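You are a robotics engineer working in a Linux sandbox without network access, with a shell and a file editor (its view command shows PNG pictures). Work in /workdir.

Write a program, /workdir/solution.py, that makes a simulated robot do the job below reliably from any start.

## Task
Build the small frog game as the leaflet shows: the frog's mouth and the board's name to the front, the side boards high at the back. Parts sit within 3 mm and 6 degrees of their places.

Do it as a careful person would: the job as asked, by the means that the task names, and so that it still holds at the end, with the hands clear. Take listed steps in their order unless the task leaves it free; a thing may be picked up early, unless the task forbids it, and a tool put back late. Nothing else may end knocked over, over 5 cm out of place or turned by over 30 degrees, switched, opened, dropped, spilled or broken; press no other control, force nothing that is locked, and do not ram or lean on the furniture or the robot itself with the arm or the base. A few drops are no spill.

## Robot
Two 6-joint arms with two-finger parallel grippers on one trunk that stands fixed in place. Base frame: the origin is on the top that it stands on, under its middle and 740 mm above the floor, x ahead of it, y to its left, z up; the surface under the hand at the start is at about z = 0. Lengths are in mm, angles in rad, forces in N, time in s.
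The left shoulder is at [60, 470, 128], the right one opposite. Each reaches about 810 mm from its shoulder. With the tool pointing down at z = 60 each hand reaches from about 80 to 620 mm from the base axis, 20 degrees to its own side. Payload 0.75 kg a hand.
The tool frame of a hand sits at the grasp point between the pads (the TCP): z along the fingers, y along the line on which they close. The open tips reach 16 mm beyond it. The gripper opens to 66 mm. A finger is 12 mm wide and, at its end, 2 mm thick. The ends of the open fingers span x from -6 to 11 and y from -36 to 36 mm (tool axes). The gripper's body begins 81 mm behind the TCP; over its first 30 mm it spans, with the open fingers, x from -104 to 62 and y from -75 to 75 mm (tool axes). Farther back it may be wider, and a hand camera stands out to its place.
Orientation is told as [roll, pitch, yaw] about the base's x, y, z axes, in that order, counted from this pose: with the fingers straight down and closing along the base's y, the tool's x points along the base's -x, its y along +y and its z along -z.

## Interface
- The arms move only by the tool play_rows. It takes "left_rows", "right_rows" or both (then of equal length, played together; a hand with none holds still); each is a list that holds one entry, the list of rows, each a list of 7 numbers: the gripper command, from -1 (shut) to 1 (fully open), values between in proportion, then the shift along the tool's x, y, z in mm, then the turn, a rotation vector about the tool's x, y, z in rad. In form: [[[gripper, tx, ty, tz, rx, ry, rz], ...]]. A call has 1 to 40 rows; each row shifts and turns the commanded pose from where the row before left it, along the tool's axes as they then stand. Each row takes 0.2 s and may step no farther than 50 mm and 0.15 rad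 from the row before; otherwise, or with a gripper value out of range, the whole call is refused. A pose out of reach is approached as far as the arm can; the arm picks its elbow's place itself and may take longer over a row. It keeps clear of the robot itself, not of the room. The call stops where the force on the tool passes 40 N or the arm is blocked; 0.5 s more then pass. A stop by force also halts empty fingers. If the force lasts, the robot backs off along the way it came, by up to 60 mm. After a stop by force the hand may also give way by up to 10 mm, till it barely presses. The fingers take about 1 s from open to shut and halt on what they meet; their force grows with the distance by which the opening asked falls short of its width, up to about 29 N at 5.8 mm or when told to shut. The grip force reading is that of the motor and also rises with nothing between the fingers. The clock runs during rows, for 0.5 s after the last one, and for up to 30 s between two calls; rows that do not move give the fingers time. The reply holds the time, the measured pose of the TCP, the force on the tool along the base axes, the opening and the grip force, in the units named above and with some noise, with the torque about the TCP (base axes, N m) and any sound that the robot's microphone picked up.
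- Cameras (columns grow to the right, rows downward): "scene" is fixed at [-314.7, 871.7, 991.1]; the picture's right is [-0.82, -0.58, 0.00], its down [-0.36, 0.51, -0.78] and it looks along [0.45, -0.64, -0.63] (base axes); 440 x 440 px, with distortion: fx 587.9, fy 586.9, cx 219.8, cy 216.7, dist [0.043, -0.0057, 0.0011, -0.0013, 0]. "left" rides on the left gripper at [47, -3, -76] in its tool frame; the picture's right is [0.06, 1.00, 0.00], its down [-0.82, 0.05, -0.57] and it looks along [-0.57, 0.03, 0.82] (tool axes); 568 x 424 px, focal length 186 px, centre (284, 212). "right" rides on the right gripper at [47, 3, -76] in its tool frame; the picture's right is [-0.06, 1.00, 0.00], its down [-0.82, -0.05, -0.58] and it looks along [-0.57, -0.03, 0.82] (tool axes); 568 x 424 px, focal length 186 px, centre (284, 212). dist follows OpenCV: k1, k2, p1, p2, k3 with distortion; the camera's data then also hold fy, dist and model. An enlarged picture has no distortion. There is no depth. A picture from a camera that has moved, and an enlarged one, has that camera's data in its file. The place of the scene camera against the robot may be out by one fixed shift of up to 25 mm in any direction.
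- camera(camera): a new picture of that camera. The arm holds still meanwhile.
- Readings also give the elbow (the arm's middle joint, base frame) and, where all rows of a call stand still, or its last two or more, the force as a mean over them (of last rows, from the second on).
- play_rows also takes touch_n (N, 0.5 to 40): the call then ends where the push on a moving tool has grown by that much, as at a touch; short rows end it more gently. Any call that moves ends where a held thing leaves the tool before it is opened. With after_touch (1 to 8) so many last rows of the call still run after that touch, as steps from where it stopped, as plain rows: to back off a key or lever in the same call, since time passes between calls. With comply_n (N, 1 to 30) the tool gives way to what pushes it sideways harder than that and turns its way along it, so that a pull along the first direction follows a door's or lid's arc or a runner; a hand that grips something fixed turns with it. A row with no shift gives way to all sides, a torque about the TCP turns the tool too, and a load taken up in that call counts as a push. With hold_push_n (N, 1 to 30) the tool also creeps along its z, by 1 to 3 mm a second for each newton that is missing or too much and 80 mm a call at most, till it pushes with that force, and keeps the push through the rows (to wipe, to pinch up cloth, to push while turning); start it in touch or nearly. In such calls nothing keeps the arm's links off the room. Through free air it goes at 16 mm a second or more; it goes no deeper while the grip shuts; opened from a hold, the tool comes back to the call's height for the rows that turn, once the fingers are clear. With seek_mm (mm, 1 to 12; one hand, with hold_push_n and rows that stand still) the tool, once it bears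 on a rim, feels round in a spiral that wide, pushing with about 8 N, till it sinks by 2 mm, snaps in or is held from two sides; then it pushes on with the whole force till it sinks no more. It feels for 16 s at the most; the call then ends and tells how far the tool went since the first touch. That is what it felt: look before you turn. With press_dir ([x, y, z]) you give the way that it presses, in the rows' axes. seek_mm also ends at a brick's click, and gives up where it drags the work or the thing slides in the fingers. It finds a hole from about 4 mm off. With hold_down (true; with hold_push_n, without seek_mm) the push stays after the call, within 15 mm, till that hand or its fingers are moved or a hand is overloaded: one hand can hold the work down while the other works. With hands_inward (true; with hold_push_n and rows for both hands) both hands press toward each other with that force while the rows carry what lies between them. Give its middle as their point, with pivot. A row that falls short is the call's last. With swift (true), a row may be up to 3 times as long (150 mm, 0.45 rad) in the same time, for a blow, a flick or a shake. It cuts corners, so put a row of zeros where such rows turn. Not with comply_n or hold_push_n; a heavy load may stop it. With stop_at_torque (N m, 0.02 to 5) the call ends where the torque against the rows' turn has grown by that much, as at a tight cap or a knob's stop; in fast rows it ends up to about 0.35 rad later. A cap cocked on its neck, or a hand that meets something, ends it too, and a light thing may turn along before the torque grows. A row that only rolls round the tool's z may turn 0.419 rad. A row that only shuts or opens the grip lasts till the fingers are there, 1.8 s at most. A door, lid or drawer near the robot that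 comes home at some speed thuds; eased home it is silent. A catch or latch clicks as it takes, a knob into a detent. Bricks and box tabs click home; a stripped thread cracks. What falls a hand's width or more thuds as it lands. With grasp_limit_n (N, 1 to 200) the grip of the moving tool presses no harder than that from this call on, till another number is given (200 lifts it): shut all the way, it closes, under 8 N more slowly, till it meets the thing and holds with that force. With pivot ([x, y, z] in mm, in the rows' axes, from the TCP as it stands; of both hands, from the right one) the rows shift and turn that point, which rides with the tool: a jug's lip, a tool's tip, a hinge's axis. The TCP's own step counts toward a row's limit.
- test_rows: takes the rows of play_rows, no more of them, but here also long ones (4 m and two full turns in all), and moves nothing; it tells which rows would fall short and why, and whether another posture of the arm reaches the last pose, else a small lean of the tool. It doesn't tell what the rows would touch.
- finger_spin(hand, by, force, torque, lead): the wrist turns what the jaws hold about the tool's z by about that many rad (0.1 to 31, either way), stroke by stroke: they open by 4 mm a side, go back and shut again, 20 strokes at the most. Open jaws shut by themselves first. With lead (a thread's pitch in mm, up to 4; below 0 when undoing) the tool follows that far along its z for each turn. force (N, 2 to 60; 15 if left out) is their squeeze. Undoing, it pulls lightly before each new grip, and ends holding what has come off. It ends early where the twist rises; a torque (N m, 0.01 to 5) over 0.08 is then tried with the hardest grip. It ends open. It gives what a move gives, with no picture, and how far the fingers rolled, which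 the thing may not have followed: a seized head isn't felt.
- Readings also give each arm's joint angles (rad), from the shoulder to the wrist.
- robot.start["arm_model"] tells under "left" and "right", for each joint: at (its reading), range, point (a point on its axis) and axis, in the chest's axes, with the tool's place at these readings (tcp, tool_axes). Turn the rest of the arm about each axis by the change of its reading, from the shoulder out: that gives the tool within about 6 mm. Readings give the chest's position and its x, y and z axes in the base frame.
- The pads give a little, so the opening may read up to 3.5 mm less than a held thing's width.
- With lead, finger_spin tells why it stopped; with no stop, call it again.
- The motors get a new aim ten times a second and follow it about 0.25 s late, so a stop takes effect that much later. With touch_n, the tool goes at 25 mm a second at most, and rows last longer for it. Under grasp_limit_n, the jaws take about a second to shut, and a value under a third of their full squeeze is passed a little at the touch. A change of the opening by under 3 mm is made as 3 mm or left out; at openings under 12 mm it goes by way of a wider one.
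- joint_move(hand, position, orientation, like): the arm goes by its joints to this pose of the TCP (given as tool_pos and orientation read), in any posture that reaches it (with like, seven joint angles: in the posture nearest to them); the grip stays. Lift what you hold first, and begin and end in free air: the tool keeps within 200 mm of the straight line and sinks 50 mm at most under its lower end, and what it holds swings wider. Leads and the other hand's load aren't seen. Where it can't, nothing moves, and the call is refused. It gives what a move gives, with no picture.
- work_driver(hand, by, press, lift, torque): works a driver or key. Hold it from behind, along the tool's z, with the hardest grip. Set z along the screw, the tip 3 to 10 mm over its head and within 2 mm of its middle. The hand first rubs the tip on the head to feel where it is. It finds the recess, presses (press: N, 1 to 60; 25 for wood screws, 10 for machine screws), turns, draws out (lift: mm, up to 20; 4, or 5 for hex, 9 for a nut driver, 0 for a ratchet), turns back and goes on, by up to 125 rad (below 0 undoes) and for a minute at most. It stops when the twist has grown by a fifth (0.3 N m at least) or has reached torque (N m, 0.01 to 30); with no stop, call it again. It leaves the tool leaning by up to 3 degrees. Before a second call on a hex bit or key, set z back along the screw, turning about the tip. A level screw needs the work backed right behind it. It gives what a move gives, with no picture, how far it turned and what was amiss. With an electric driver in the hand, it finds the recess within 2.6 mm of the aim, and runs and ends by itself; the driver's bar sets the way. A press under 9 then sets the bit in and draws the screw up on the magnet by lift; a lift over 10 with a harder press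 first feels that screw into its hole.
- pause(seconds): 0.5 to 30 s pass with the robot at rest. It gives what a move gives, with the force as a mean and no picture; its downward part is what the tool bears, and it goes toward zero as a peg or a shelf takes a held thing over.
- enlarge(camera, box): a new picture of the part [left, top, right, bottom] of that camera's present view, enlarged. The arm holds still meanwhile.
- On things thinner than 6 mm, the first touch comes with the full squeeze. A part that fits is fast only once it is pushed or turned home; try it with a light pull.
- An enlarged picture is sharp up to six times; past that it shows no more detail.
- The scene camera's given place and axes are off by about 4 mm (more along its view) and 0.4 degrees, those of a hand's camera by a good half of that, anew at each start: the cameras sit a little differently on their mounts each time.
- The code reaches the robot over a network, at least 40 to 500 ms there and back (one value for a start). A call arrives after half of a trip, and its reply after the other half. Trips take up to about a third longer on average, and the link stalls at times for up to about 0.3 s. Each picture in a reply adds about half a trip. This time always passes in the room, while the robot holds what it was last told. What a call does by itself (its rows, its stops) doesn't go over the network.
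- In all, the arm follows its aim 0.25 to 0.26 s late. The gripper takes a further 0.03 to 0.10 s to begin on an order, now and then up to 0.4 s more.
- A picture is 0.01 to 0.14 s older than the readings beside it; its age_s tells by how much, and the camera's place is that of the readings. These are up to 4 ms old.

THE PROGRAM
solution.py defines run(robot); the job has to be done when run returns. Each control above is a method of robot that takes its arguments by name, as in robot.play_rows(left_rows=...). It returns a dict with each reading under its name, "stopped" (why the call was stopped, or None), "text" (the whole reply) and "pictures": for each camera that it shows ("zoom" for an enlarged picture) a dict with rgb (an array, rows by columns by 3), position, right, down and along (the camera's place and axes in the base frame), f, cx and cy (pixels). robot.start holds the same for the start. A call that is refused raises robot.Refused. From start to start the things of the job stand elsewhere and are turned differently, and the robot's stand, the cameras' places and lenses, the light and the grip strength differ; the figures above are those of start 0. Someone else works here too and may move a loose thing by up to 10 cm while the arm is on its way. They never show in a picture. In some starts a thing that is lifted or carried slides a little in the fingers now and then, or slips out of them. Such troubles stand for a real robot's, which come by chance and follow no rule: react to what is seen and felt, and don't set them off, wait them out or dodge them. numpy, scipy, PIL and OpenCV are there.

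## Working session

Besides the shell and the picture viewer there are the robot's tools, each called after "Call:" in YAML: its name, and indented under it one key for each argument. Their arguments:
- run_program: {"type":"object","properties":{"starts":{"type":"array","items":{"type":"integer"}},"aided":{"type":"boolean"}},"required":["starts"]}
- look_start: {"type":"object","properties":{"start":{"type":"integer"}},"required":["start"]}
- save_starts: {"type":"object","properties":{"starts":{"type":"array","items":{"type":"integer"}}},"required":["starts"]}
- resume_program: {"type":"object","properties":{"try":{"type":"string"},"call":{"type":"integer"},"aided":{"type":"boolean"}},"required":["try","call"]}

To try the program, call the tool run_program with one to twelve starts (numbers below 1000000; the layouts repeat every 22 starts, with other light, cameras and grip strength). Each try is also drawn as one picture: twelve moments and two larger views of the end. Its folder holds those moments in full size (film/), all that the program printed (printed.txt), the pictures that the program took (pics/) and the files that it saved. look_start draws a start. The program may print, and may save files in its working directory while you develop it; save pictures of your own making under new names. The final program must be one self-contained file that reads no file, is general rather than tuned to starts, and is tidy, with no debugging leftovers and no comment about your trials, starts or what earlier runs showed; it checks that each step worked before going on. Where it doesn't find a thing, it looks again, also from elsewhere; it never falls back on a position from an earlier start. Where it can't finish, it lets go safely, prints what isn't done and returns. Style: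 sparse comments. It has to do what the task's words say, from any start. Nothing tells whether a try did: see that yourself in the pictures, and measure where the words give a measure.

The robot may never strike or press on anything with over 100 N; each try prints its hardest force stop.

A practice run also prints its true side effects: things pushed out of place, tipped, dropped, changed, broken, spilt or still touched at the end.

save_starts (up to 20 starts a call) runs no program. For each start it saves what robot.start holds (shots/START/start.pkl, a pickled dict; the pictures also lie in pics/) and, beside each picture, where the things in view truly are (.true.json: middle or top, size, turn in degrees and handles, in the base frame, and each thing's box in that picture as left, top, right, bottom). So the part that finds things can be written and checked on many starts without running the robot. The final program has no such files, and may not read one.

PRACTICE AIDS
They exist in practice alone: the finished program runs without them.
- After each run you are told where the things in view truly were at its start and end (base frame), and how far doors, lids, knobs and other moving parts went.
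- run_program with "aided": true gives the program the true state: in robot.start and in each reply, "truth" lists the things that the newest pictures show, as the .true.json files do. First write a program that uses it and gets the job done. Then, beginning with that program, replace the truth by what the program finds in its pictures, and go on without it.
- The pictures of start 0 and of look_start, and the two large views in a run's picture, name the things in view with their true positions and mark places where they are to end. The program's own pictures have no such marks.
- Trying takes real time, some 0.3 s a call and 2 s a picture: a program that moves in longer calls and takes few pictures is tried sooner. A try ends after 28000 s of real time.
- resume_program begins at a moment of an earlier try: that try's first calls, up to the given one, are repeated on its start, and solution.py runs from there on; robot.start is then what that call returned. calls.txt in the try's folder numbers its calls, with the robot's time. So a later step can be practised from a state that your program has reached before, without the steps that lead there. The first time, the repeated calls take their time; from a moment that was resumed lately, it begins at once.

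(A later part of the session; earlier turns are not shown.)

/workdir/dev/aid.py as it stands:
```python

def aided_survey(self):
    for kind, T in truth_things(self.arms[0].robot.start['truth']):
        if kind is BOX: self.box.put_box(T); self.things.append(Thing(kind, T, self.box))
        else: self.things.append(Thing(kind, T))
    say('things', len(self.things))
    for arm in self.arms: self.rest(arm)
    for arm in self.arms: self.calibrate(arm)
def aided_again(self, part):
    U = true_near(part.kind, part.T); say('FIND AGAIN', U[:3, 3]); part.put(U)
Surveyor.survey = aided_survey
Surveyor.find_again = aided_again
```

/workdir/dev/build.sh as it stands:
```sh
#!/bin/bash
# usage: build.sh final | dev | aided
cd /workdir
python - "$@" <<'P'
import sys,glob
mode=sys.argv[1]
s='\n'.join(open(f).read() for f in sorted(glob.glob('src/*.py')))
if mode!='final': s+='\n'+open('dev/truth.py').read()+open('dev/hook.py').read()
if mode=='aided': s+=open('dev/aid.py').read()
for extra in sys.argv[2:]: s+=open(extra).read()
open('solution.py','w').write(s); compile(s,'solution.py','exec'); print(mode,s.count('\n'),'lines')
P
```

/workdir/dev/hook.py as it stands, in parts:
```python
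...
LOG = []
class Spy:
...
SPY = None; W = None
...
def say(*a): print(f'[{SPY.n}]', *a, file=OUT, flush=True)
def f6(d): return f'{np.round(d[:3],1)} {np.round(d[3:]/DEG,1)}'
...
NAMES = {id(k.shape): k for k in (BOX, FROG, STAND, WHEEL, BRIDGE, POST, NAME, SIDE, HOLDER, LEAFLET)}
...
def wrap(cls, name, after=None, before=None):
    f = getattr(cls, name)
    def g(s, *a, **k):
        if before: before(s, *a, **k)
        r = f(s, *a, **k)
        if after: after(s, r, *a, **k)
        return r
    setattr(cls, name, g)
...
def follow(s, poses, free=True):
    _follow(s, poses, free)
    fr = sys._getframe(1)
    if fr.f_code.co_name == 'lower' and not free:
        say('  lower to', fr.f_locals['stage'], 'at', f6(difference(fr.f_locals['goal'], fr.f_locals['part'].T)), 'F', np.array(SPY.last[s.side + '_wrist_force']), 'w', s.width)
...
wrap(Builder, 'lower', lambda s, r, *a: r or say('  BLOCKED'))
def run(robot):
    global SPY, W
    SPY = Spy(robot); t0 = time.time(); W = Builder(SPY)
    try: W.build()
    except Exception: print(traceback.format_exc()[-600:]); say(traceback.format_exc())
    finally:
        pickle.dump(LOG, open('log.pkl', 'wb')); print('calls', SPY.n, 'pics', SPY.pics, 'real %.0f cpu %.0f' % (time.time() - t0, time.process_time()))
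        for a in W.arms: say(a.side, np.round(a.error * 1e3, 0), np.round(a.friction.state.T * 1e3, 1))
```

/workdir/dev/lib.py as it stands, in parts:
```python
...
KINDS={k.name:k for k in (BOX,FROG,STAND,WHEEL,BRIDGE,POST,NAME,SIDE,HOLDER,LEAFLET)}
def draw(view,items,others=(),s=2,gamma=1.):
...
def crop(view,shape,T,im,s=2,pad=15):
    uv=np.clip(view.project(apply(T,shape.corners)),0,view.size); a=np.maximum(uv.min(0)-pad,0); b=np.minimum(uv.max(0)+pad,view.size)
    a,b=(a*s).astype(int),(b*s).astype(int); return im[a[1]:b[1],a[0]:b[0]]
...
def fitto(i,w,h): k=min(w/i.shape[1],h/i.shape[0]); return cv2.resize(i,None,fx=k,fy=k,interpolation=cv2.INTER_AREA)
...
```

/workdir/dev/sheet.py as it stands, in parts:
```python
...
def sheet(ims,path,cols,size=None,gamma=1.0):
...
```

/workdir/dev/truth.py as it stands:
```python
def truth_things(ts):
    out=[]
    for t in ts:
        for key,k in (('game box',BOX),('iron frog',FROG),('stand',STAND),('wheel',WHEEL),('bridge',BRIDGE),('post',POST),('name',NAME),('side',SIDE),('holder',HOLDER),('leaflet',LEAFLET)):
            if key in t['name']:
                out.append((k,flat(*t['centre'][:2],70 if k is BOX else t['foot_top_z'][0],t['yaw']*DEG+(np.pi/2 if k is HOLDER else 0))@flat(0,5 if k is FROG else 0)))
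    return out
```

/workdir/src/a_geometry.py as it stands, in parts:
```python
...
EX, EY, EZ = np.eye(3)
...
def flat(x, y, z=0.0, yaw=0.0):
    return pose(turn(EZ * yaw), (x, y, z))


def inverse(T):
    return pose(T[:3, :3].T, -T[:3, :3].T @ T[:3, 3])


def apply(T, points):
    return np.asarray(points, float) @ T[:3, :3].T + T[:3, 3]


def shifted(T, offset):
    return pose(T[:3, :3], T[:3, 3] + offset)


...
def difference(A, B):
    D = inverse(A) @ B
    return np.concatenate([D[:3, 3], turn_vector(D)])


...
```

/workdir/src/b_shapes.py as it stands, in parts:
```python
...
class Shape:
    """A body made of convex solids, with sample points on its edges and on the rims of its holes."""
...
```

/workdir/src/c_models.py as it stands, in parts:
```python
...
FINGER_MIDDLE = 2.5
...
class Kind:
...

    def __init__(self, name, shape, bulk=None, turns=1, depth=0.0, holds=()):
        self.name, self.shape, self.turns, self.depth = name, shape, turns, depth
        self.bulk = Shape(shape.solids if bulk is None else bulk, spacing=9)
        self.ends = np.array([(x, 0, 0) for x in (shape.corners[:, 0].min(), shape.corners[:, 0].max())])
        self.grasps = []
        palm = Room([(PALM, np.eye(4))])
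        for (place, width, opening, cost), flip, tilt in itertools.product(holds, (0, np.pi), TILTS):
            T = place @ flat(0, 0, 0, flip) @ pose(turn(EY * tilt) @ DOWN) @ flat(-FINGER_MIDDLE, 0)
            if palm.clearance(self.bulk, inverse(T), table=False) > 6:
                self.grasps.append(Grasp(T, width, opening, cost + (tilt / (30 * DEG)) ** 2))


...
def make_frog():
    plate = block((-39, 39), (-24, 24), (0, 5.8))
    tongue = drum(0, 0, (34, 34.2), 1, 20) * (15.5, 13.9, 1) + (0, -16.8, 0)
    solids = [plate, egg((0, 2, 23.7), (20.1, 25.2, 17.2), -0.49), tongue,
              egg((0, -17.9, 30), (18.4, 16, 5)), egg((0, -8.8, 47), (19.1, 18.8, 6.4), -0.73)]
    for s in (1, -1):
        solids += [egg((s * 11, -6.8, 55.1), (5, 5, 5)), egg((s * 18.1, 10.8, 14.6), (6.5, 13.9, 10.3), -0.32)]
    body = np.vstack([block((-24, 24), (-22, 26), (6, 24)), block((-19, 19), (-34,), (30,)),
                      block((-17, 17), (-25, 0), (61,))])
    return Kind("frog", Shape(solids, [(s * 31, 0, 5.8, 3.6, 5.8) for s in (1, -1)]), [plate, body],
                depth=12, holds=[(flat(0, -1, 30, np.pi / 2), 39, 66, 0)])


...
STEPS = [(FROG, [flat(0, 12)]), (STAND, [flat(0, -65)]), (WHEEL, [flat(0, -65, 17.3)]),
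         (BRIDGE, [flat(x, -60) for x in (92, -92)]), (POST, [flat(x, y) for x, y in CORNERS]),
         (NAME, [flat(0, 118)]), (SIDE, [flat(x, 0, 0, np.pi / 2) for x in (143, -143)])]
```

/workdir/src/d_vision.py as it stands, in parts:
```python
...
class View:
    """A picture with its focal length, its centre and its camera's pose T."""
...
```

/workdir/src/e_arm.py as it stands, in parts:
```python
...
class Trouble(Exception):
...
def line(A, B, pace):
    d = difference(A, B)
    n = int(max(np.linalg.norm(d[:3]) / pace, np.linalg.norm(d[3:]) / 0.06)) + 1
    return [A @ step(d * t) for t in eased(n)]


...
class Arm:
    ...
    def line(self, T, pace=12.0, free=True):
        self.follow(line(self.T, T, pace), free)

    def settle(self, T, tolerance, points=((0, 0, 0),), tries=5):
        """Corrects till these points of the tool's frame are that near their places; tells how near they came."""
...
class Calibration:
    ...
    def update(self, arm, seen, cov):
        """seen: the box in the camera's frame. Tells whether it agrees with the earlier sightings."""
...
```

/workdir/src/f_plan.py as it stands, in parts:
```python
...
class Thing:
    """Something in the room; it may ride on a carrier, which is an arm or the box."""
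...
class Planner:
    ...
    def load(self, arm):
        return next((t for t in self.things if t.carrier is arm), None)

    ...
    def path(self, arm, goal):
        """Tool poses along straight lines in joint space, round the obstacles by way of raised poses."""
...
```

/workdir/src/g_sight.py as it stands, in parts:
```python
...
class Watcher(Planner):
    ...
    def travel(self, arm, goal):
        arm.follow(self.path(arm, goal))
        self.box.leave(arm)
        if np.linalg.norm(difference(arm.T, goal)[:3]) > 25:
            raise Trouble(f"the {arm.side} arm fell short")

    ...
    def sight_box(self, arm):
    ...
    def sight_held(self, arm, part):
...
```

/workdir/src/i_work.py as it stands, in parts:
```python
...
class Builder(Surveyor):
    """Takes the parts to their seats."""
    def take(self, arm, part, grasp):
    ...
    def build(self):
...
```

Call:
run_program:
  starts: [0]
  aided: true

```text
start 0: the program ran to its end; ended at 70 s after 29 calls; force stops 0; side effects: none; picture: runs/009_start0/film.png
truly, at the start (base frame, mm): frog game box middle [247.0, 73.0, 44.0], turned -83.0 degrees; grooved corner post middle [391.0, -274.0, 35.0], turned 93.0 degrees; grooved corner post middle [294.0, -349.0, 35.0], turned -101.0 degrees; grooved corner post middle [347.0, -326.0, 35.0], turned 46.0 degrees; grooved corner post middle [49.0, -306.0, 35.0], turned -89.0 degrees; green name board middle [311.0, 398.0, 60.0], turned 20.0 degrees; red side board middle [328.0, 353.0, 40.0], turned 20.0 degrees; red side board middle [344.0, 308.0, 40.0], turned 20.0 degrees; green iron frog middle [303.0, -185.0, 30.0], turned -58.0 degrees; black mill stand middle [467.0, -374.0, 22.0], turned 150.0 degrees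; brass paddle wheel middle [477.0, -235.0, 15.0], turned -145.0 degrees; black iron bridge middle [170.0, -218.0, 19.0], turned 119.0 degrees; black iron bridge middle [165.0, -360.0, 19.0], turned 20.0 degrees; frog game leaflet middle [591.0, 104.0, 133.0], turned -85.0 degrees; wooden board holder middle [328.0, 353.0, 10.0], turned -70.0 degrees
truly, at the end (base frame, mm): frog game box middle [247.0, 73.0, 44.0], turned -83.0 degrees; grooved corner post middle [391.0, -274.0, 35.0], turned 93.0 degrees; grooved corner post middle [294.0, -349.0, 35.0], turned -101.0 degrees; grooved corner post middle [347.0, -326.0, 35.0], turned 46.0 degrees; grooved corner post middle [49.0, -306.0, 35.0], turned -89.0 degrees; green name board middle [311.0, 398.0, 60.0], turned 20.0 degrees; red side board middle [328.0, 353.0, 40.0], turned 20.0 degrees; red side board middle [344.0, 308.0, 40.0], turned 20.0 degrees; green iron frog middle [303.0, -184.0, 30.0], turned -58.0 degrees; black mill stand middle [467.0, -374.0, 22.0], turned 150.0 degrees; brass paddle wheel middle [477.0, -235.0, 15.0], turned -145.0 degrees; black iron bridge middle [170.0, -218.0, 19.0], turned 119.0 degrees; black iron bridge middle [165.0, -360.0, 19.0], turned 20.0 degrees; wooden board holder middle [328.0, 353.0, 10.0], turned -70.0 degrees; frog game leaflet middle [591.0, 104.0, 133.0], turned -85.0 degrees
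Traceback (most recent call last):
  File "solution.py", line 1313, in run
    try: W.build()
         ~~~~~~~^^
  File "solution.py", line 1237, in build
    self.advance(kind, free)
    ~~~~~~~~~~~~^^^^^^^^^^^^
  File "solution.py", line 1224, in advance
    if not self.pick(part, route):
           ~~~~~~~~~^^^^^^^^^^^^^
  File "solution.py", line 1145, in pick
    self.take(arm, part, route.grasp)
    ~~~~~~~~~^^^^^^^^^^^^^^^^^^^^^^^^
  File "solution.py", line 1123, in take
    raise Trouble(f"the {part.kind.name} was missed")
<run_path>.Trouble: the frog was missed

calls 29 pics 9 real 54 cpu 5
```

```bash
cd /workdir && cat runs/009_start0/log.txt | cut -c1-220
```

```text
[0] things 15
[1]  travel left [289.8 470.  270. ] off [-4.5  3.2 -5.1] [-0.   0.4  0.4]
[2]  travel right [ 289.8 -470.   270. ] off [-2.5 -0.2 -0.1] [ 0.   0.2 -0.2]
[3]  travel left [262.2  87.  246.1] off [ 6.8 -5.2  1.1] [-0.1  0.6  0.3]
[4]   #0 sight_box box share 0.91 n 567 moved [ 4.3 -0.9  1.3] [ 0.1 -0.9  0.9] | vs truth [ 4.3 -0.9  1.3] [ 0.1 -0.9  0.9]
[5]  travel left [192.8  82.8 196.1] off [ 1.7 -0.7 -0.5] [-0.2 -0.2 -0.4]
[6]   #1 sight_box box share 0.94 n 453 moved [-0.4  0.1  0.1] [-0.3 -0.1 -0.1] | vs truth [-1.7 -1.6  0.1] [-0.3 -0.1  0.7]
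[7]  travel left [252.2 167.4 193. ] off [-1.8  0.5 -2.7] [0.2 0.2 0.3]
[8]   #2 sight_box box share 0.96 n 441 moved [ 0.4 -0.2 -0.8] [-0.1  0.1 -0. ] | vs truth [-1.  -1.3 -0.8] [-0.1  0.1  0.4]
[9]  travel left [265.6 108.3 227.9] off [-0.3  0.5  6.4] [-0.3  0.9 -1. ]
[10]   #3 sight_box box share 0.96 n 475 moved [-0.3 -0.7 -0.4] [ 0.1 -0.  -0. ] | vs truth [-0.3 -1.7 -0.4] [ 0.1 -0.   0.1]
[11]  travel left [289.8 470.  270. ] off [-3.7 -0.1 -6.4] [ 0.1 -1.1  0.9]
[12]  travel right [243.8  17.8 251.4] off [4.  1.6 8.2] [ 0.4  1.3 -0.3]
[13]   #4 sight_box box share 0.94 n 559 moved [10.8 -2.  -5.9] [-2.4 -1.4 -1.1] | vs truth [11.  -3.2 -5.9] [-2.4 -1.4 -0.9]
[14]  travel right [203.3  44.8 200. ] off [ 1.1 -2.4 -1.7] [ 0.2 -0.1  0.2]
[15]   #5 sight_box box share 0.97 n 375 moved [1.1 1.6 0.4] [ 0.1  0.1 -0. ] | vs truth [0.2 3.9 0.4] [0.1 0.1 0.7]
[16]  travel right [259.9 -20.4 192.8] off [ 1.6 -0.2  0.5] [ 0.2  0.  -0.4]
[17]   #6 sight_box box share 0.95 n 458 moved [-0.3 -0.4  0.4] [-0.2  0.1  0. ] | vs truth [-1.5  2.7  0.4] [-0.2  0.1  0.8]
[18]  travel right [235.8  35.2 232.7] off [ 0.9 -1.   1.7] [0.3 0.5 0.3]
[19]   #7 sight_box box share 0.95 n 511 moved [-0.2 -0.1  0.3] [-0.   0.1  0.1] | vs truth [-1.2  3.   0.3] [-0.   0.1  0.9]
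[20]  travel right [ 289.8 -470.   270. ] off [-0.3  0.5 -5.5] [-0.1 -1.7  0. ]
[20] PLAN frog right from [ 307.2 -182.4    0. ] to [262.   76.2  70. ] tilt 28 cost 6.4  t 52
[21]  travel right [ 276.7 -201.5   90.6] off [-6.4  3.3 -1.3] [-0.1 -0.9 -0.2]
[22]   #8 sight_standing frog share 0.84 n 343 moved [ 2.5  6.  -1.5] [ 0.4 -0.4  0.8] | vs truth [ 2.5  6.  -1.5] [ 0.4 -0.4  0.8]
[24]   settle 0.8/2.0
[25]   settle 0.6/1.5
[26]  grip right 0 -> 48.9
[28]  grip right 66 -> 65.8
[29] Traceback (most recent call last):
  File "solution.py", line 1313, in run
    try: W.build()
         ~~~~~~~^^
  File "solution.py", line 1237, in build
    self.advance(kind, free)
    ~~~~~~~~~~~~^^^^^^^^^^^^
  File "solution.py", line 1224, in advance
    if not self.pick(part, route):
           ~~~~~~~~~^^^^^^^^^^^^^
  File "solution.py", line 1145, in pick
    self.take(arm, part, route.grasp)
    ~~~~~~~~~^^^^^^^^^^^^^^^^^^^^^^^^
  File "solution.py", line 1123, in take
    raise Trouble(f"the {part.kind.name} was missed")
<run_path>.Trouble: the frog was missed

[29] left [  11.    4.    1.    3.    8.   10.  387.  852. -348.    2.   -1.   -1.  262.   37.  492.    1.   -3.    1.   -0.    0.    0.    0.    0.    0.    0.] [[ -5.9 -12.9  38.5   1.7 -33.9 -18.8]
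 [  4.4  11.3   5.9   2.    2.    4.5]]
[29] right [  15.   -2.   -5.  -23.  -30.  -19. -279.  810.  796.   -3.    1.    1. -293.  -53. -254.   -0.   -0.   -0.   -0.    0.    0.    0.    0.    0.    0.] [[  0.5   5.7   0.8 -16.6 -25.6  23.3]
 [  5.5   9.5   6.3   2.1   2.    5.3]]
```

```bash
cd /workdir && tail -12 runs/009_start0/calls.txt | cut -c1-250; grep -n "def grip" -A8 runs/008_start0/solution.py; ls runs/009_start0/film runs/009_start0/pics; grep -n "frog" -A3 runs/008_start0/printed.txt | cut -c1-200 | head -20
```

```text
18 47.0 s play_rows
19 47.1 s camera
20 51.5 s play_rows
21 59.6 s play_rows
22 59.7 s enlarge
23 61.4 s play_rows
24 62.4 s play_rows
25 64.1 s play_rows
26 65.8 s play_rows
27 66.8 s play_rows
28 67.8 s play_rows
29 70.2 s play_rows
551:    def grip(self, opening):
552-        self.opening = opening
553-        self.play([self.command])
554-
555-    def look(self, box=None):
556-        """A picture, whole or enlarged, with the camera's true pose."""
557-        if box is None:
558-            picture = self.robot.camera(camera=self.side)["pictures"][self.side]
559-        else:
runs/009_start0/film:
00_0s.png
01_6s.png
02_14s.png
03_21s.png
04_29s.png
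05_37s.png
06_37s.png
07_43s.png
08_52s.png
09_60s.png
10_66s.png
11_70s.png

runs/009_start0/pics:
000_left.json
000_left.png
000_right.json
000_right.png
000_scene.json
000_scene.png
005_left.json
005_left.png
008_left.json
008_left.png
011_left.json
011_left.png
013_left.json
013_left.png
017_right.json
017_right.png
020_right.json
020_right.png
023_right.json
023_right.png
025_right.json
025_right.png
030_zoom.json
030_zoom.png
34:frog fit 0.00 0 [0. 0. 0.] [ 0.   0.  -1.7]
35- at [ 0.4  0.2 -1.2]
36- width 33.5
37-[-1.3 -0.8  2.3]
--
39:frog held 0.00 0 [0. 0. 0.] [0. 0. 0.] 33.3
40-  go [25.3 -6.8 16. ] [ 0.2 -0.5  9. ]
41-  go [ 11.3 -18.8  13.6] [-0.1 -0.2  0.9]
42-  go [-2.  -1.3 -3.4] [ 7.3  1.5 -7.1]
```

```bash
cd /workdir && cat >> dev/lib.py <<'E'
def runlog(run):
    L=pickle.load(open(glob.glob(f'/workdir/runs/{run}*/log.pkl')[0],'rb'))
    return L
_SH={}
def entry(e):
    v=View(cv2.imdecode(e['jpg'],1),e['f'],e['centre'],e['T'])
    oth=[]
    for solids,T,m in e['others']:
        key=np.vstack(solids).round(2).tobytes()
        if key not in _SH: _SH[key]=Shape(solids,spacing=30)
        oth.append((_SH[key],T,m))
    return v,KINDS[e['kind']],oth
def show(run,ids,name='a.png',cols=2,s=1.3,gamma=.75,cropped=False):
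    L=runlog(run); ims=[]
    for i in ids:
        v,k,oth=entry(L[i]); im=draw(v,[(k.shape,L[i]['fit'])],oth,s=s,gamma=gamma)
        if cropped: im=fitto(crop(v,k.shape,L[i]['fit'],im,s=s,pad=25),500,400)
        im=np.ascontiguousarray(im); cv2.putText(im,f"{i} {L[i]['share']:.2f}",(4,16),0,.55,(255,255,255),2); ims.append(im)
    sheet(ims,name,cols)
E
cat dev/sheet.py; python - <<'E'
import sys; sys.path.insert(0,'/workdir/dev')
from lib import *
L=runlog('009'); v,k,o=entry(L[8]); a=draw(v,[(k.shape,L[8]['fit'])],o,s=1.3,gamma=.7)
G=[e for e in pickle.load(open('/workdir/runs/008_start0/log.pkl','rb')) if e['tag'].startswith('frog')]
print([e['tag'] for e in G])
sheet([a]+[fitto((255*(e['rgb']/255)**.7).astype(np.uint8),738,551) for e in G[1:2]+G[3:5]],'a.png',2)
E
```

```text
import cv2,numpy as np
def sheet(ims,path,cols,size=None,gamma=1.0):
    ims=[np.ascontiguousarray(i) for i in ims]
    if size: ims=[cv2.resize(i,size,interpolation=cv2.INTER_AREA if i.shape[1]>size[0] else cv2.INTER_CUBIC) for i in ims]
    H=max(i.shape[0] for i in ims); W=max(i.shape[1] for i in ims)
    rows=(len(ims)+cols-1)//cols; o=np.zeros((rows*H,cols*W,3),np.uint8)
    for k,i in enumerate(ims): o[k//cols*H:k//cols*H+i.shape[0],k%cols*W:k%cols*W+i.shape[1]]=i
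    if gamma!=1: o=(255*(o/255.)**gamma).astype(np.uint8)
    cv2.imwrite('/workdir/pics/'+path,o[:,:,::-1])
['frog', 'frog gripped', 'frog held', 'frog seen', 'frog seen', 'frog seen']
```

View /workdir/pics/a.png

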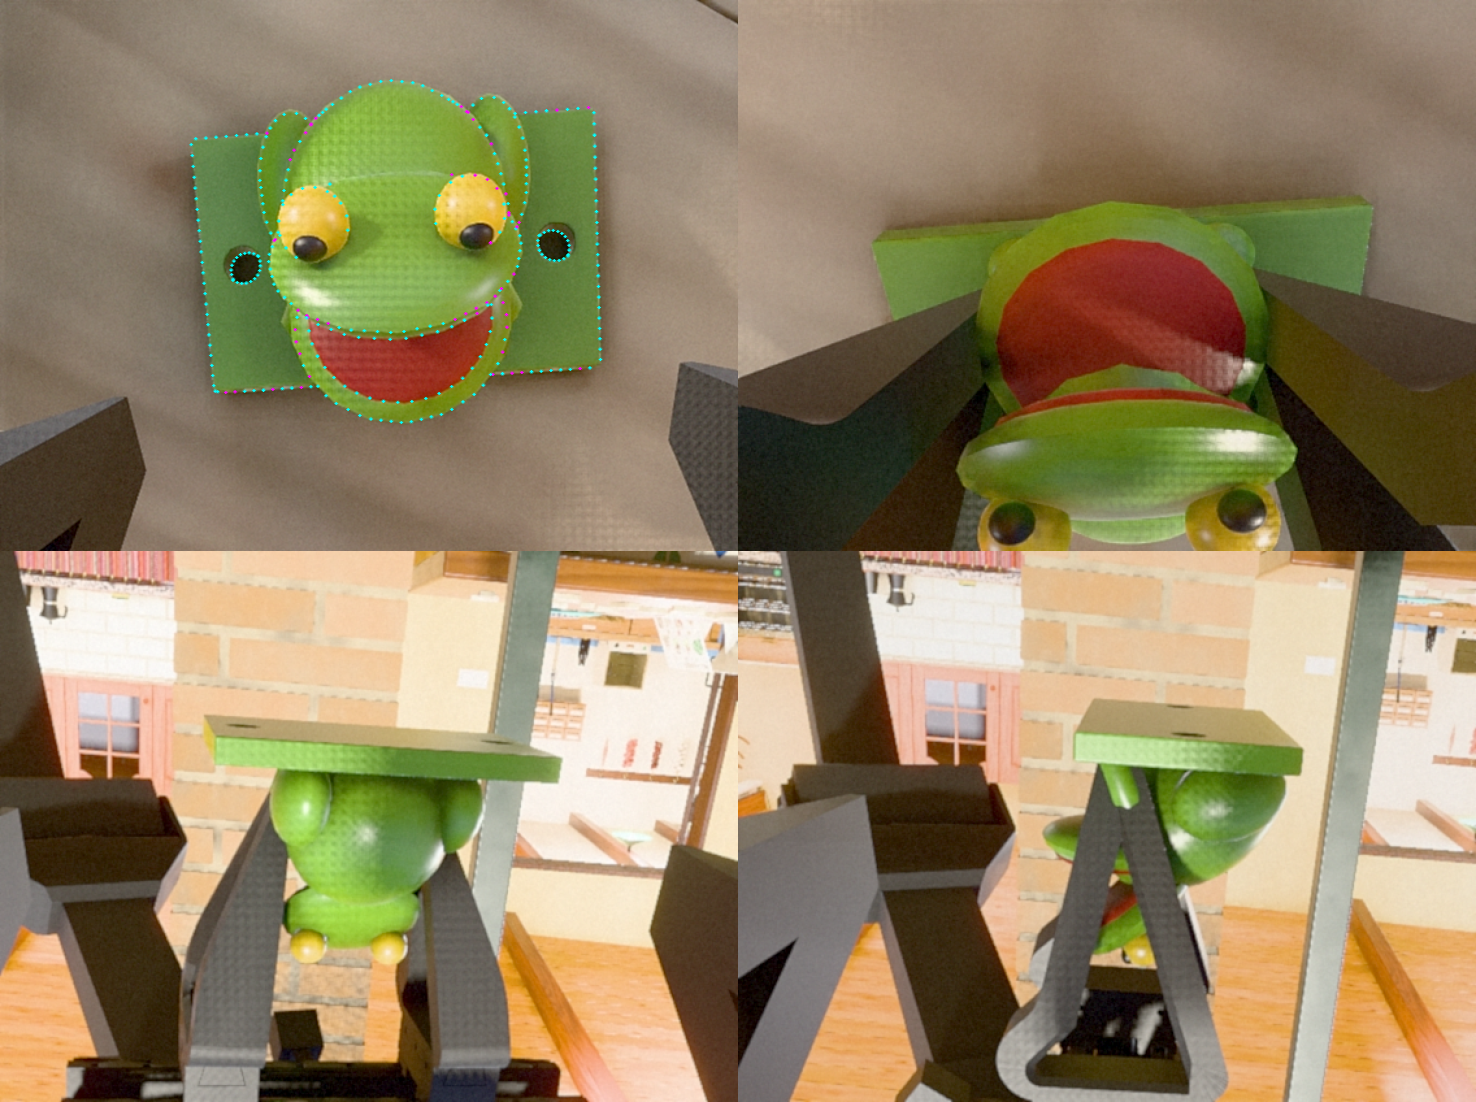

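```bash
cd /workdir && python - <<'E'
p='src/c_models.py'; s=open(p).read()
s=s.replace("turns=1, depth=0.0, holds=()):","turns=1, depth=0.0, holds=(), tip=0.0):")
s=s.replace("@ flat(-FINGER_MIDDLE, 0)","@ flat(-FINGER_MIDDLE, 0, -tip)")
s=s.replace("holds=[(flat(0, -1, 30, np.pi / 2), 39, 66, 0)])","holds=[(flat(0, -11, 17, np.pi / 2), 38, 66, 0)], tip=12)")
open(p,'w').write(s)
E
dev/build.sh aided
```

```text
aided 1329 lines
```

Call:
run_program:
  starts: [0]
  aided: true

```text
start 0: the program ran to its end; ended at 121 s after 81 calls; force stops 0; side effects: fg frog is still touched; picture: runs/010_start0/film.png
truly, at the start (base frame, mm): frog game box middle [247.0, 73.0, 44.0], turned -83.0 degrees; grooved corner post middle [391.0, -274.0, 35.0], turned 93.0 degrees; grooved corner post middle [294.0, -349.0, 35.0], turned -101.0 degrees; grooved corner post middle [347.0, -326.0, 35.0], turned 46.0 degrees; grooved corner post middle [49.0, -306.0, 35.0], turned -89.0 degrees; green name board middle [311.0, 398.0, 60.0], turned 20.0 degrees; red side board middle [328.0, 353.0, 40.0], turned 20.0 degrees; red side board middle [344.0, 308.0, 40.0], turned 20.0 degrees; green iron frog middle [303.0, -185.0, 30.0], turned -58.0 degrees; black mill stand middle [467.0, -374.0, 22.0], turned 150.0 degrees; brass paddle wheel middle [477.0, -235.0, 15.0], turned -145.0 degrees; black iron bridge middle [170.0, -218.0, 19.0], turned 119.0 degrees; black iron bridge middle [165.0, -360.0, 19.0], turned 20.0 degrees; frog game leaflet middle [591.0, 104.0, 133.0], turned -85.0 degrees; wooden board holder middle [328.0, 353.0, 10.0], turned -70.0 degrees
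truly, at the end (base frame, mm): frog game box middle [247.0, 73.0, 44.0], turned -83.0 degrees; grooved corner post middle [391.0, -274.0, 35.0], turned 93.0 degrees; grooved corner post middle [294.0, -349.0, 35.0], turned -101.0 degrees; grooved corner post middle [347.0, -326.0, 35.0], turned 46.0 degrees; grooved corner post middle [49.0, -306.0, 35.0], turned -89.0 degrees; green name board middle [311.0, 398.0, 60.0], turned 20.0 degrees; red side board middle [328.0, 353.0, 40.0], turned 20.0 degrees; red side board middle [344.0, 308.0, 40.0], turned 20.0 degrees; green iron frog middle [255.0, 77.0, 123.0], turned -84.0 degrees; black mill stand middle [467.0, -374.0, 22.0], turned 150.0 degrees; brass paddle wheel middle [477.0, -235.0, 15.0], turned -145.0 degrees; black iron bridge middle [170.0, -218.0, 19.0], turned 119.0 degrees; black iron bridge middle [165.0, -360.0, 19.0], turned 20.0 degrees; wooden board holder middle [328.0, 353.0, 10.0], turned -70.0 degrees; frog game leaflet middle [591.0, 104.0, 133.0], turned -85.0 degrees
Traceback (most recent call last):
  File "solution.py", line 1313, in run
    try: W.build()
         ~~~~~~~^^
  File "solution.py", line 1237, in build
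    self.advance(kind, free)
    ~~~~~~~~~~~~^^^^^^^^^^^^
  File "solution.py", line 1229, in advance
    self.place(part, route)
    ~~~~~~~~~~^^^^^^^^^^^^^
  File "solution.py", line 1208, in place
    raise Trouble(f"the {kind.name} won't go in")
<run_path>.Trouble: the frog won't go in

calls 81 pics 21 real 99 cpu 7
```

```bash
cd /workdir && sed -n '/PLAN/,/Traceback/p' runs/010_start0/log.txt | cut -c1-200; python - <<'E'
import sys; sys.path.insert(0,'/workdir/dev')
from lib import *
show('010',[9,10,12,14])
E
```

```text
[20] PLAN frog right from [ 307.2 -182.4    0. ] to [262.2  76.5  70. ] tilt 15 cost 6.0  t 51
[21]  travel right [ 277.9 -200.7   95.6] off [-2.8  4.   1.4] [-0.2 -0.5  0.2]
[22]   #8 sight_standing frog share 0.89 n 330 moved [ 1.6  5.4 -1.2] [ 0.4 -0.2  1. ] | vs truth [ 1.6  5.4 -1.2] [ 0.4 -0.2  1. ]
[24]   settle 0.3/2.0
[25]   settle 0.8/1.5
[26]  grip right 0 -> 31.7
[28]  travel right [245.9  74.2 121.9] off [-4.9 -2.5  7.3] [-0.3 -0.3 -0.6]
[29]   #9 sight_box box share 0.99 n 256 moved [1.6 1.1 0.4] [ 0.  -0.  -0.1] | vs truth [0.1 4.7 0.4] [ 0.  -0.   0.9]
[30]   #10 sight_held frog share 0.82 n 245 moved [1.  1.5 2.2] [0.9 0.3 0.2] | vs truth [-0.8  1.5 -0.4] [ 0.6 -0.2  1.3]
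[33]   settle 0.4/0.7
[34]   lower to 5 at [-1.6  0.  10.5] [0.4 0.4 0. ] F [1.3 4.8 3.5] w 31.5
[34]   BLOCKED
[36]   #11 sight_box box share 1.00 n 269 moved [-0.1 -0.  -0. ] [ 0. -0.  0.] | vs truth [-1.6  2.3 -0. ] [ 0.  -0.   0.5]
[37]   #12 sight_held frog share 0.78 n 244 moved [ 0.2  0.1 -0.1] [ 0.  -0.3 -0.1] | vs truth [-1.4  1.9  0.1] [ 0.3 -0.1  0.5]
[43]   settle 1.8/0.7
[44]   lower to 5 at [-1.5  1.  11.1] [ 0.5  0.5 -0.1] F [0.6 5.2 2.8] w 31.5
[44]   BLOCKED
[46]   #13 sight_box box share 0.99 n 285 moved [-0.  -0.2  0.2] [0. 0. 0.] | vs truth [-1.5  2.2  0.2] [0.  0.  0.6]
[47]   #14 sight_held frog share 0.79 n 244 moved [ 0.1 -0.   0.1] [-0.  -0.1  0. ] | vs truth [-2.1  1.1  0.7] [0.6 0.7 1.2]
[52]   settle 0.6/0.7
[53]   lower to 5 at [-0.6  1.3 10.3] [ 0.3  0.2 -0.1] F [0.9 2.7 7.5] w 31.5
[53]   BLOCKED
[55]   #15 sight_box box share 1.00 n 282 moved [-0.3 -0.2 -0.2] [-0.  0.  0.] | vs truth [-1.8  2.3 -0.2] [-0.   0.   0.6]
[56]   #16 sight_held frog share 0.78 n 245 moved [ 0.2 -0.   0.4] [ 0.  -0.2 -0. ] | vs truth [-1.5  1.4 -0.1] [0.4 0.1 1.2]
[62]   settle 2.0/0.7
[63]   lower to 5 at [-0.2 -0.5 10.6] [ 0.2  0.4 -0.3] F [0.8 4.1 3.9] w 31.5
[63]   BLOCKED
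[65]   #17 sight_box box share 0.99 n 257 moved [-0.1  0.  -0.1] [ 0.  0. -0.] | vs truth [-1.6  2.6 -0.1] [0.  0.  0.6]
[66]   #18 sight_held frog share 0.82 n 244 moved [0.3 0.1 0.4] [ 0.3 -0.3 -0.1] | vs truth [-1.   1.3  0.2] [ 0.4 -0.3  0.7]
[72]   settle 0.7/0.7
[73]   lower to 5 at [-0.3  0.2 11.1] [ 0.3  0.4 -0.2] F [1.5 7.3 2.4] w 31.5
[73]   BLOCKED
[75]   #19 sight_box box share 1.00 n 281 moved [0.  0.  0.4] [0. 0. 0.] | vs truth [-1.5  2.5  0.4] [0.  0.  0.6]
[76]   #20 sight_held frog share 0.79 n 244 moved [-0.2  0.  -0.2] [-0.   0.1  0. ] | vs truth [-1.4  1.4  0.9] [0.3 0.7 0.4]
[79]   settle 0.2/0.7
[80]   lower to 5 at [-0.4  0.4 10.7] [ 0.4  0.2 -0.2] F [0.4 6.2 2.4] w 31.5
[80]   BLOCKED
[81] Traceback (most recent call last):
```

View /workdir/pics/a.png

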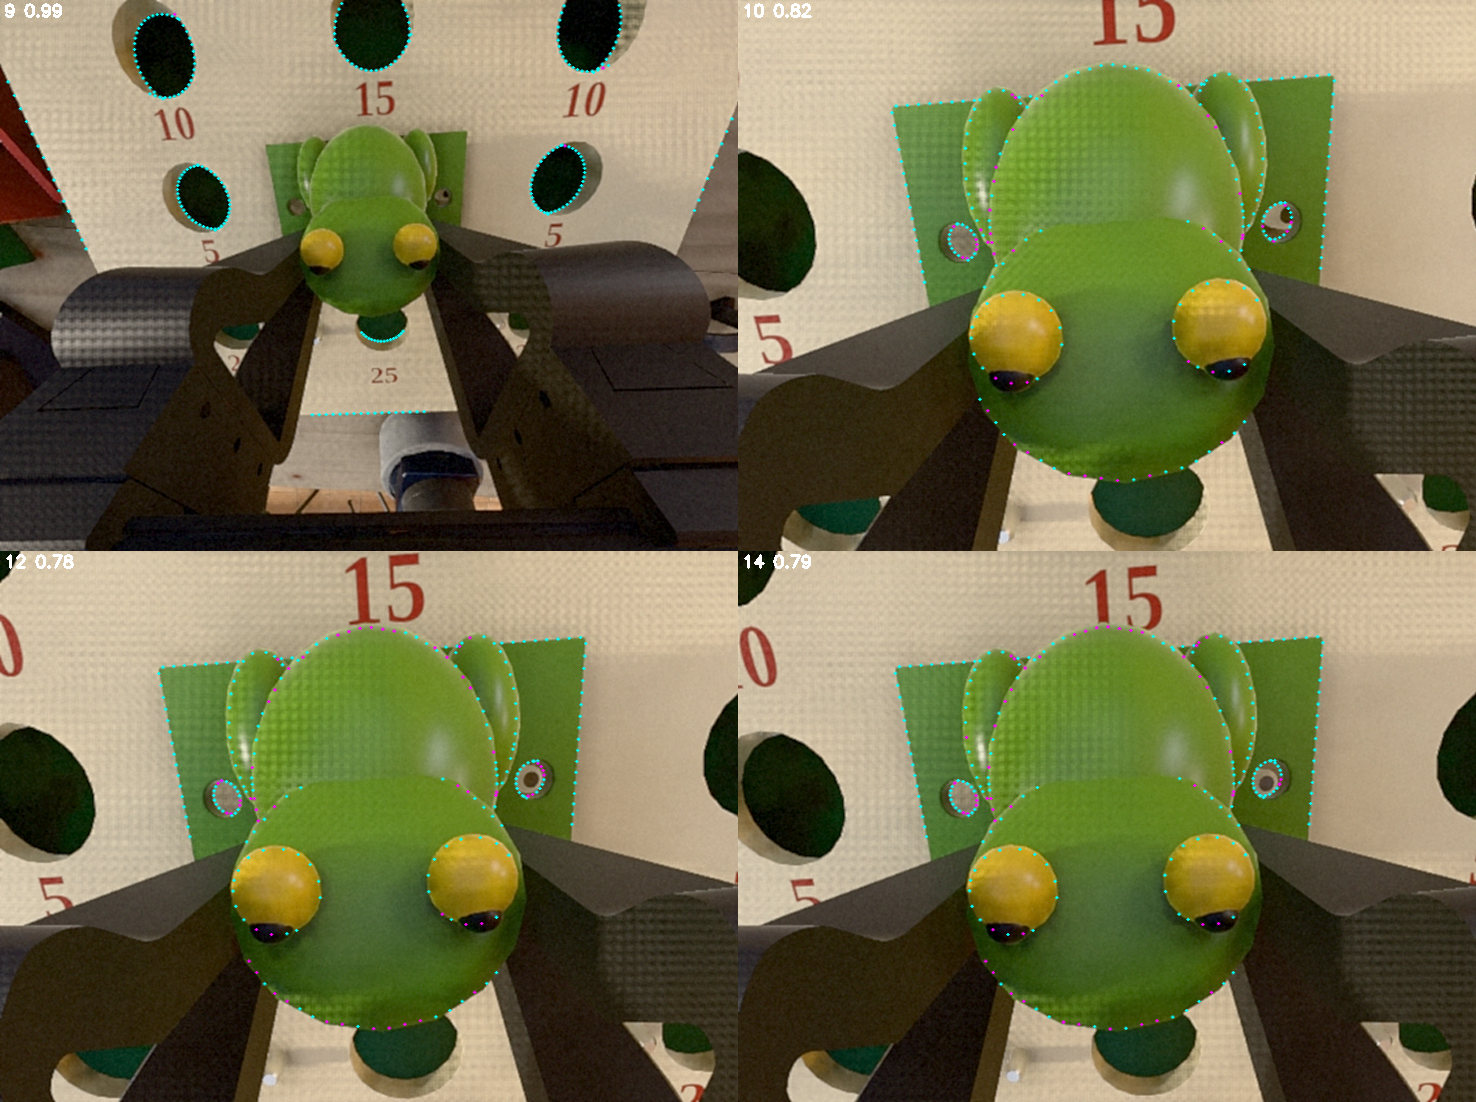

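```bash
cd /workdir && cat >> dev/hook.py <<'E'
STATES = {}
SEATS = [s for _, ss in STEPS for s in ss]
def dump_state(W):
    who = lambda c: None if c is None else 'box' if c is W.box else W.arms.index(c)
    st = {k: v for k, v in W.arms[0].robot.start.items() if k not in ('pictures', 'text', 'truth')}
    st['pictures'] = {c: {k: v for k, v in p.items() if k != 'rgb'} for c, p in W.arms[0].robot.start['pictures'].items()}
    return pickle.dumps(dict(start=st, place=W.box.place, cov=W.box.cov, extra={k: v for k, v in vars(W).items() if k not in ('arms', 'box', 'things', 'views')},
        arms=[dict(error=a.error, fs=a.friction.state, fc=a.friction.cov, opening=a.opening, read=a.read, width=a.width, command=a.command) for a in W.arms],
        things=[(t.kind.name, t.local, who(t.carrier), next((i for i, s in enumerate(SEATS) if s is t.seat), None)) for t in W.things]))
def load_state(robot, blob):
    global SPY, W
    d = pickle.loads(blob); SPY = Spy(robot); SPY.start = d['start']
    for p in SPY.start['pictures'].values(): p['rgb'] = np.zeros((424, 568, 3), np.uint8)
    SPY.last = {**d['start'], **robot.start}
    W = Builder(SPY); W.box.place, W.box.cov = d['place'], d['cov']; vars(W).update(d['extra'])
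    for a, s in zip(W.arms, d['arms']):
        a.friction.state, a.friction.cov = s.pop('fs'), s.pop('fc'); vars(a).update(s)
    for name, local, who, seat in d['things']:
        t = Thing(next(k for k in NAMES.values() if k.name == name)); t.local = local
        t.carrier = None if who is None else W.box if who == 'box' else W.arms[who]; t.seat = None if seat is None else SEATS[seat]; W.things.append(t)
    W.survey = lambda: None
def remember(*a, **k): STATES[SPY.n] = dump_state(W)
wrap(Planner, 'next_move', before=remember)
wrap(Builder, 'place', before=remember)
RESUME = None
def main(W): W.build()
def run(robot):
    global SPY, W
    t0 = time.time()
    if RESUME: load_state(robot, RESUME[1]); SPY.n = RESUME[0]
    else: SPY = Spy(robot); W = Builder(SPY)
    try: main(W)
    except Exception: print(traceback.format_exc()[-400:]); say(traceback.format_exc())
    finally:
        pickle.dump(LOG, open('log.pkl', 'wb')); pickle.dump(STATES, open('states.pkl', 'wb')); print('calls', SPY.n, 'pics', SPY.pics, 'real %.0f cpu %.0f' % (time.time() - t0, time.process_time()))
        for a in W.arms: say(a.side, np.round(a.error * 1e3, 0), np.round(a.friction.state.T * 1e3, 1))
E
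python - <<'E'
s=open('/workdir/dev/hook.py').read()
i=s.index("def run(robot):"); j=s.index("STATES = {}")
open('/workdir/dev/hook.py','w').write(s[:i]+s[j:])
E
cat > dev/resume.py <<'E'
import sys,pickle,glob,zlib,base64
S=pickle.load(open(glob.glob(f'/workdir/runs/{sys.argv[1]}*/states.pkl')[0],'rb'))
if len(sys.argv)<3: print(sorted(S)); sys.exit()
n=int(sys.argv[2])
open('/workdir/dev/_state.py','w').write(f"\nimport zlib,base64\nRESUME=({n},zlib.decompress(base64.b64decode({base64.b64encode(zlib.compress(S[n]))!r})))\n")
E
cat > dev/x_insert.py <<'E'

rng = np.random.default_rng(1)
def trial_place(self, part, route):
    remember()
    arm, kind = route.arm, part.kind; depth = kind.depth
    seat = inverse(self.box.T) @ route.goal
    hover = lambda h: shifted(self.box.T @ seat, (depth + h) * EZ) @ inverse(part.local)
    self.travel(arm, hover(12))
    for mode in ['hop'] * 16 + ['spiral'] * 8 + ['seek'] * 4:
        if mode != 'hop' or rng.random() < .2 or not LOG[-1]['tag'] == 'sight_held':
            self.sight_box(arm); self.sight_held(arm, part)
        true = self.box.T @ seat
        nudge = rng.normal(size=2) * (.6 if mode == 'hop' else 1.2); goal = true @ flat(*nudge)
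        tool = lambda h, x=0, y=0: goal @ flat(x, y, h) @ inverse(part.local)
        at = lambda: f6(difference(true, part.T))
        arm.follow(line(arm.T, tool(depth + 3), 4)); arm.settle(tool(depth + 3), .7, apply(part.local, kind.ends), tries=2)
        a0 = at()
        if mode == 'hop':
            arm.follow(line(tool(depth + 3), tool(depth - 6), 2), free=False)
        if mode == 'spiral':
            arm.follow(line(tool(depth + 3), tool(depth - 4), 2), free=False); a0 += ' touch ' + at()
            t = np.arange(1, 33) / 32
            arm.follow([tool(depth - 4 - 3 * u, 3.5 * u * np.cos(8 * np.pi * u), 3.5 * u * np.sin(8 * np.pi * u)) for u in t] + [tool(depth - 7)], free=False)
        if mode == 'seek':
            arm.follow(line(tool(depth + 3), tool(depth - 3), 2), free=False); a0 += ' touch ' + at()
            r = SPY.play_rows(**{arm.side + '_rows': [[[-1, 0, 0, 0, 0, 0, 0]] * 2]}, hold_push_n=5, seek_mm=4, press_dir=list(map(float, arm.read[:3, :3].T @ -EZ)))
            arm.take(r); say(r['text'][:300].replace('\n', ' | ')); arm.command = arm.read
        say('TRIAL', mode, nudge, a0, '->', at(), 'F', np.array(SPY.last[arm.side + '_wrist_force']), 'IN' if difference(true, part.T)[2] < depth - 3.5 else '')
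        arm.follow(line(arm.T, shifted(arm.T, (hover(7)[2, 3] - arm.T[2, 3]) * EZ), 5), free=False)
    raise Trouble('done')
Builder.place = trial_place
E
dev/build.sh aided dev/x_insert.py
```

```text
aided 1388 lines
```

Call:
run_program:
  starts: [0]
  aided: true

```text
start 0: the program ran to its end; ended at 325 s after 201 calls; force stops 0; side effects: fg frog is still touched; picture: runs/011_start0/film.png
truly, at the start (base frame, mm): frog game box middle [247.0, 73.0, 44.0], turned -83.0 degrees; grooved corner post middle [391.0, -274.0, 35.0], turned 93.0 degrees; grooved corner post middle [294.0, -349.0, 35.0], turned -101.0 degrees; grooved corner post middle [347.0, -326.0, 35.0], turned 46.0 degrees; grooved corner post middle [49.0, -306.0, 35.0], turned -89.0 degrees; green name board middle [311.0, 398.0, 60.0], turned 20.0 degrees; red side board middle [328.0, 353.0, 40.0], turned 20.0 degrees; red side board middle [344.0, 308.0, 40.0], turned 20.0 degrees; green iron frog middle [303.0, -185.0, 30.0], turned -58.0 degrees; black mill stand middle [467.0, -374.0, 22.0], turned 150.0 degrees; brass paddle wheel middle [477.0, -235.0, 15.0], turned -145.0 degrees; black iron bridge middle [170.0, -218.0, 19.0], turned 119.0 degrees; black iron bridge middle [165.0, -360.0, 19.0], turned 20.0 degrees; frog game leaflet middle [591.0, 104.0, 133.0], turned -85.0 degrees; wooden board holder middle [328.0, 353.0, 10.0], turned -70.0 degrees
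truly, at the end (base frame, mm): frog game box middle [246.0, 70.0, 44.0], turned -83.0 degrees; grooved corner post middle [391.0, -274.0, 35.0], turned 93.0 degrees; grooved corner post middle [294.0, -349.0, 35.0], turned -101.0 degrees; grooved corner post middle [347.0, -326.0, 35.0], turned 46.0 degrees; grooved corner post middle [49.0, -306.0, 35.0], turned -89.0 degrees; green name board middle [311.0, 398.0, 60.0], turned 20.0 degrees; red side board middle [328.0, 353.0, 40.0], turned 20.0 degrees; red side board middle [344.0, 308.0, 40.0], turned 20.0 degrees; green iron frog middle [259.0, 63.0, 118.0], turned -84.0 degrees; black mill stand middle [467.0, -374.0, 22.0], turned 150.0 degrees; brass paddle wheel middle [477.0, -235.0, 15.0], turned -145.0 degrees; black iron bridge middle [170.0, -218.0, 19.0], turned 119.0 degrees; black iron bridge middle [165.0, -360.0, 19.0], turned 20.0 degrees; wooden board holder middle [328.0, 353.0, 10.0], turned -70.0 degrees; frog game leaflet middle [591.0, 104.0, 133.0], turned -85.0 degrees
~~^^^
  File "solution.py", line 1335, in main
    def main(W): W.build()
                 ~~~~~~~^^
  File "solution.py", line 1237, in build
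    self.advance(kind, free)
    ~~~~~~~~~~~~^^^^^^^^^^^^
  File "solution.py", line 1229, in advance
    self.place(part, route)
    ~~~~~~~~~~^^^^^^^^^^^^^
  File "solution.py", line 1387, in trial_place
    raise Trouble('done')
<run_path>.Trouble: done

calls 201 pics 39 real 318 cpu 11
```

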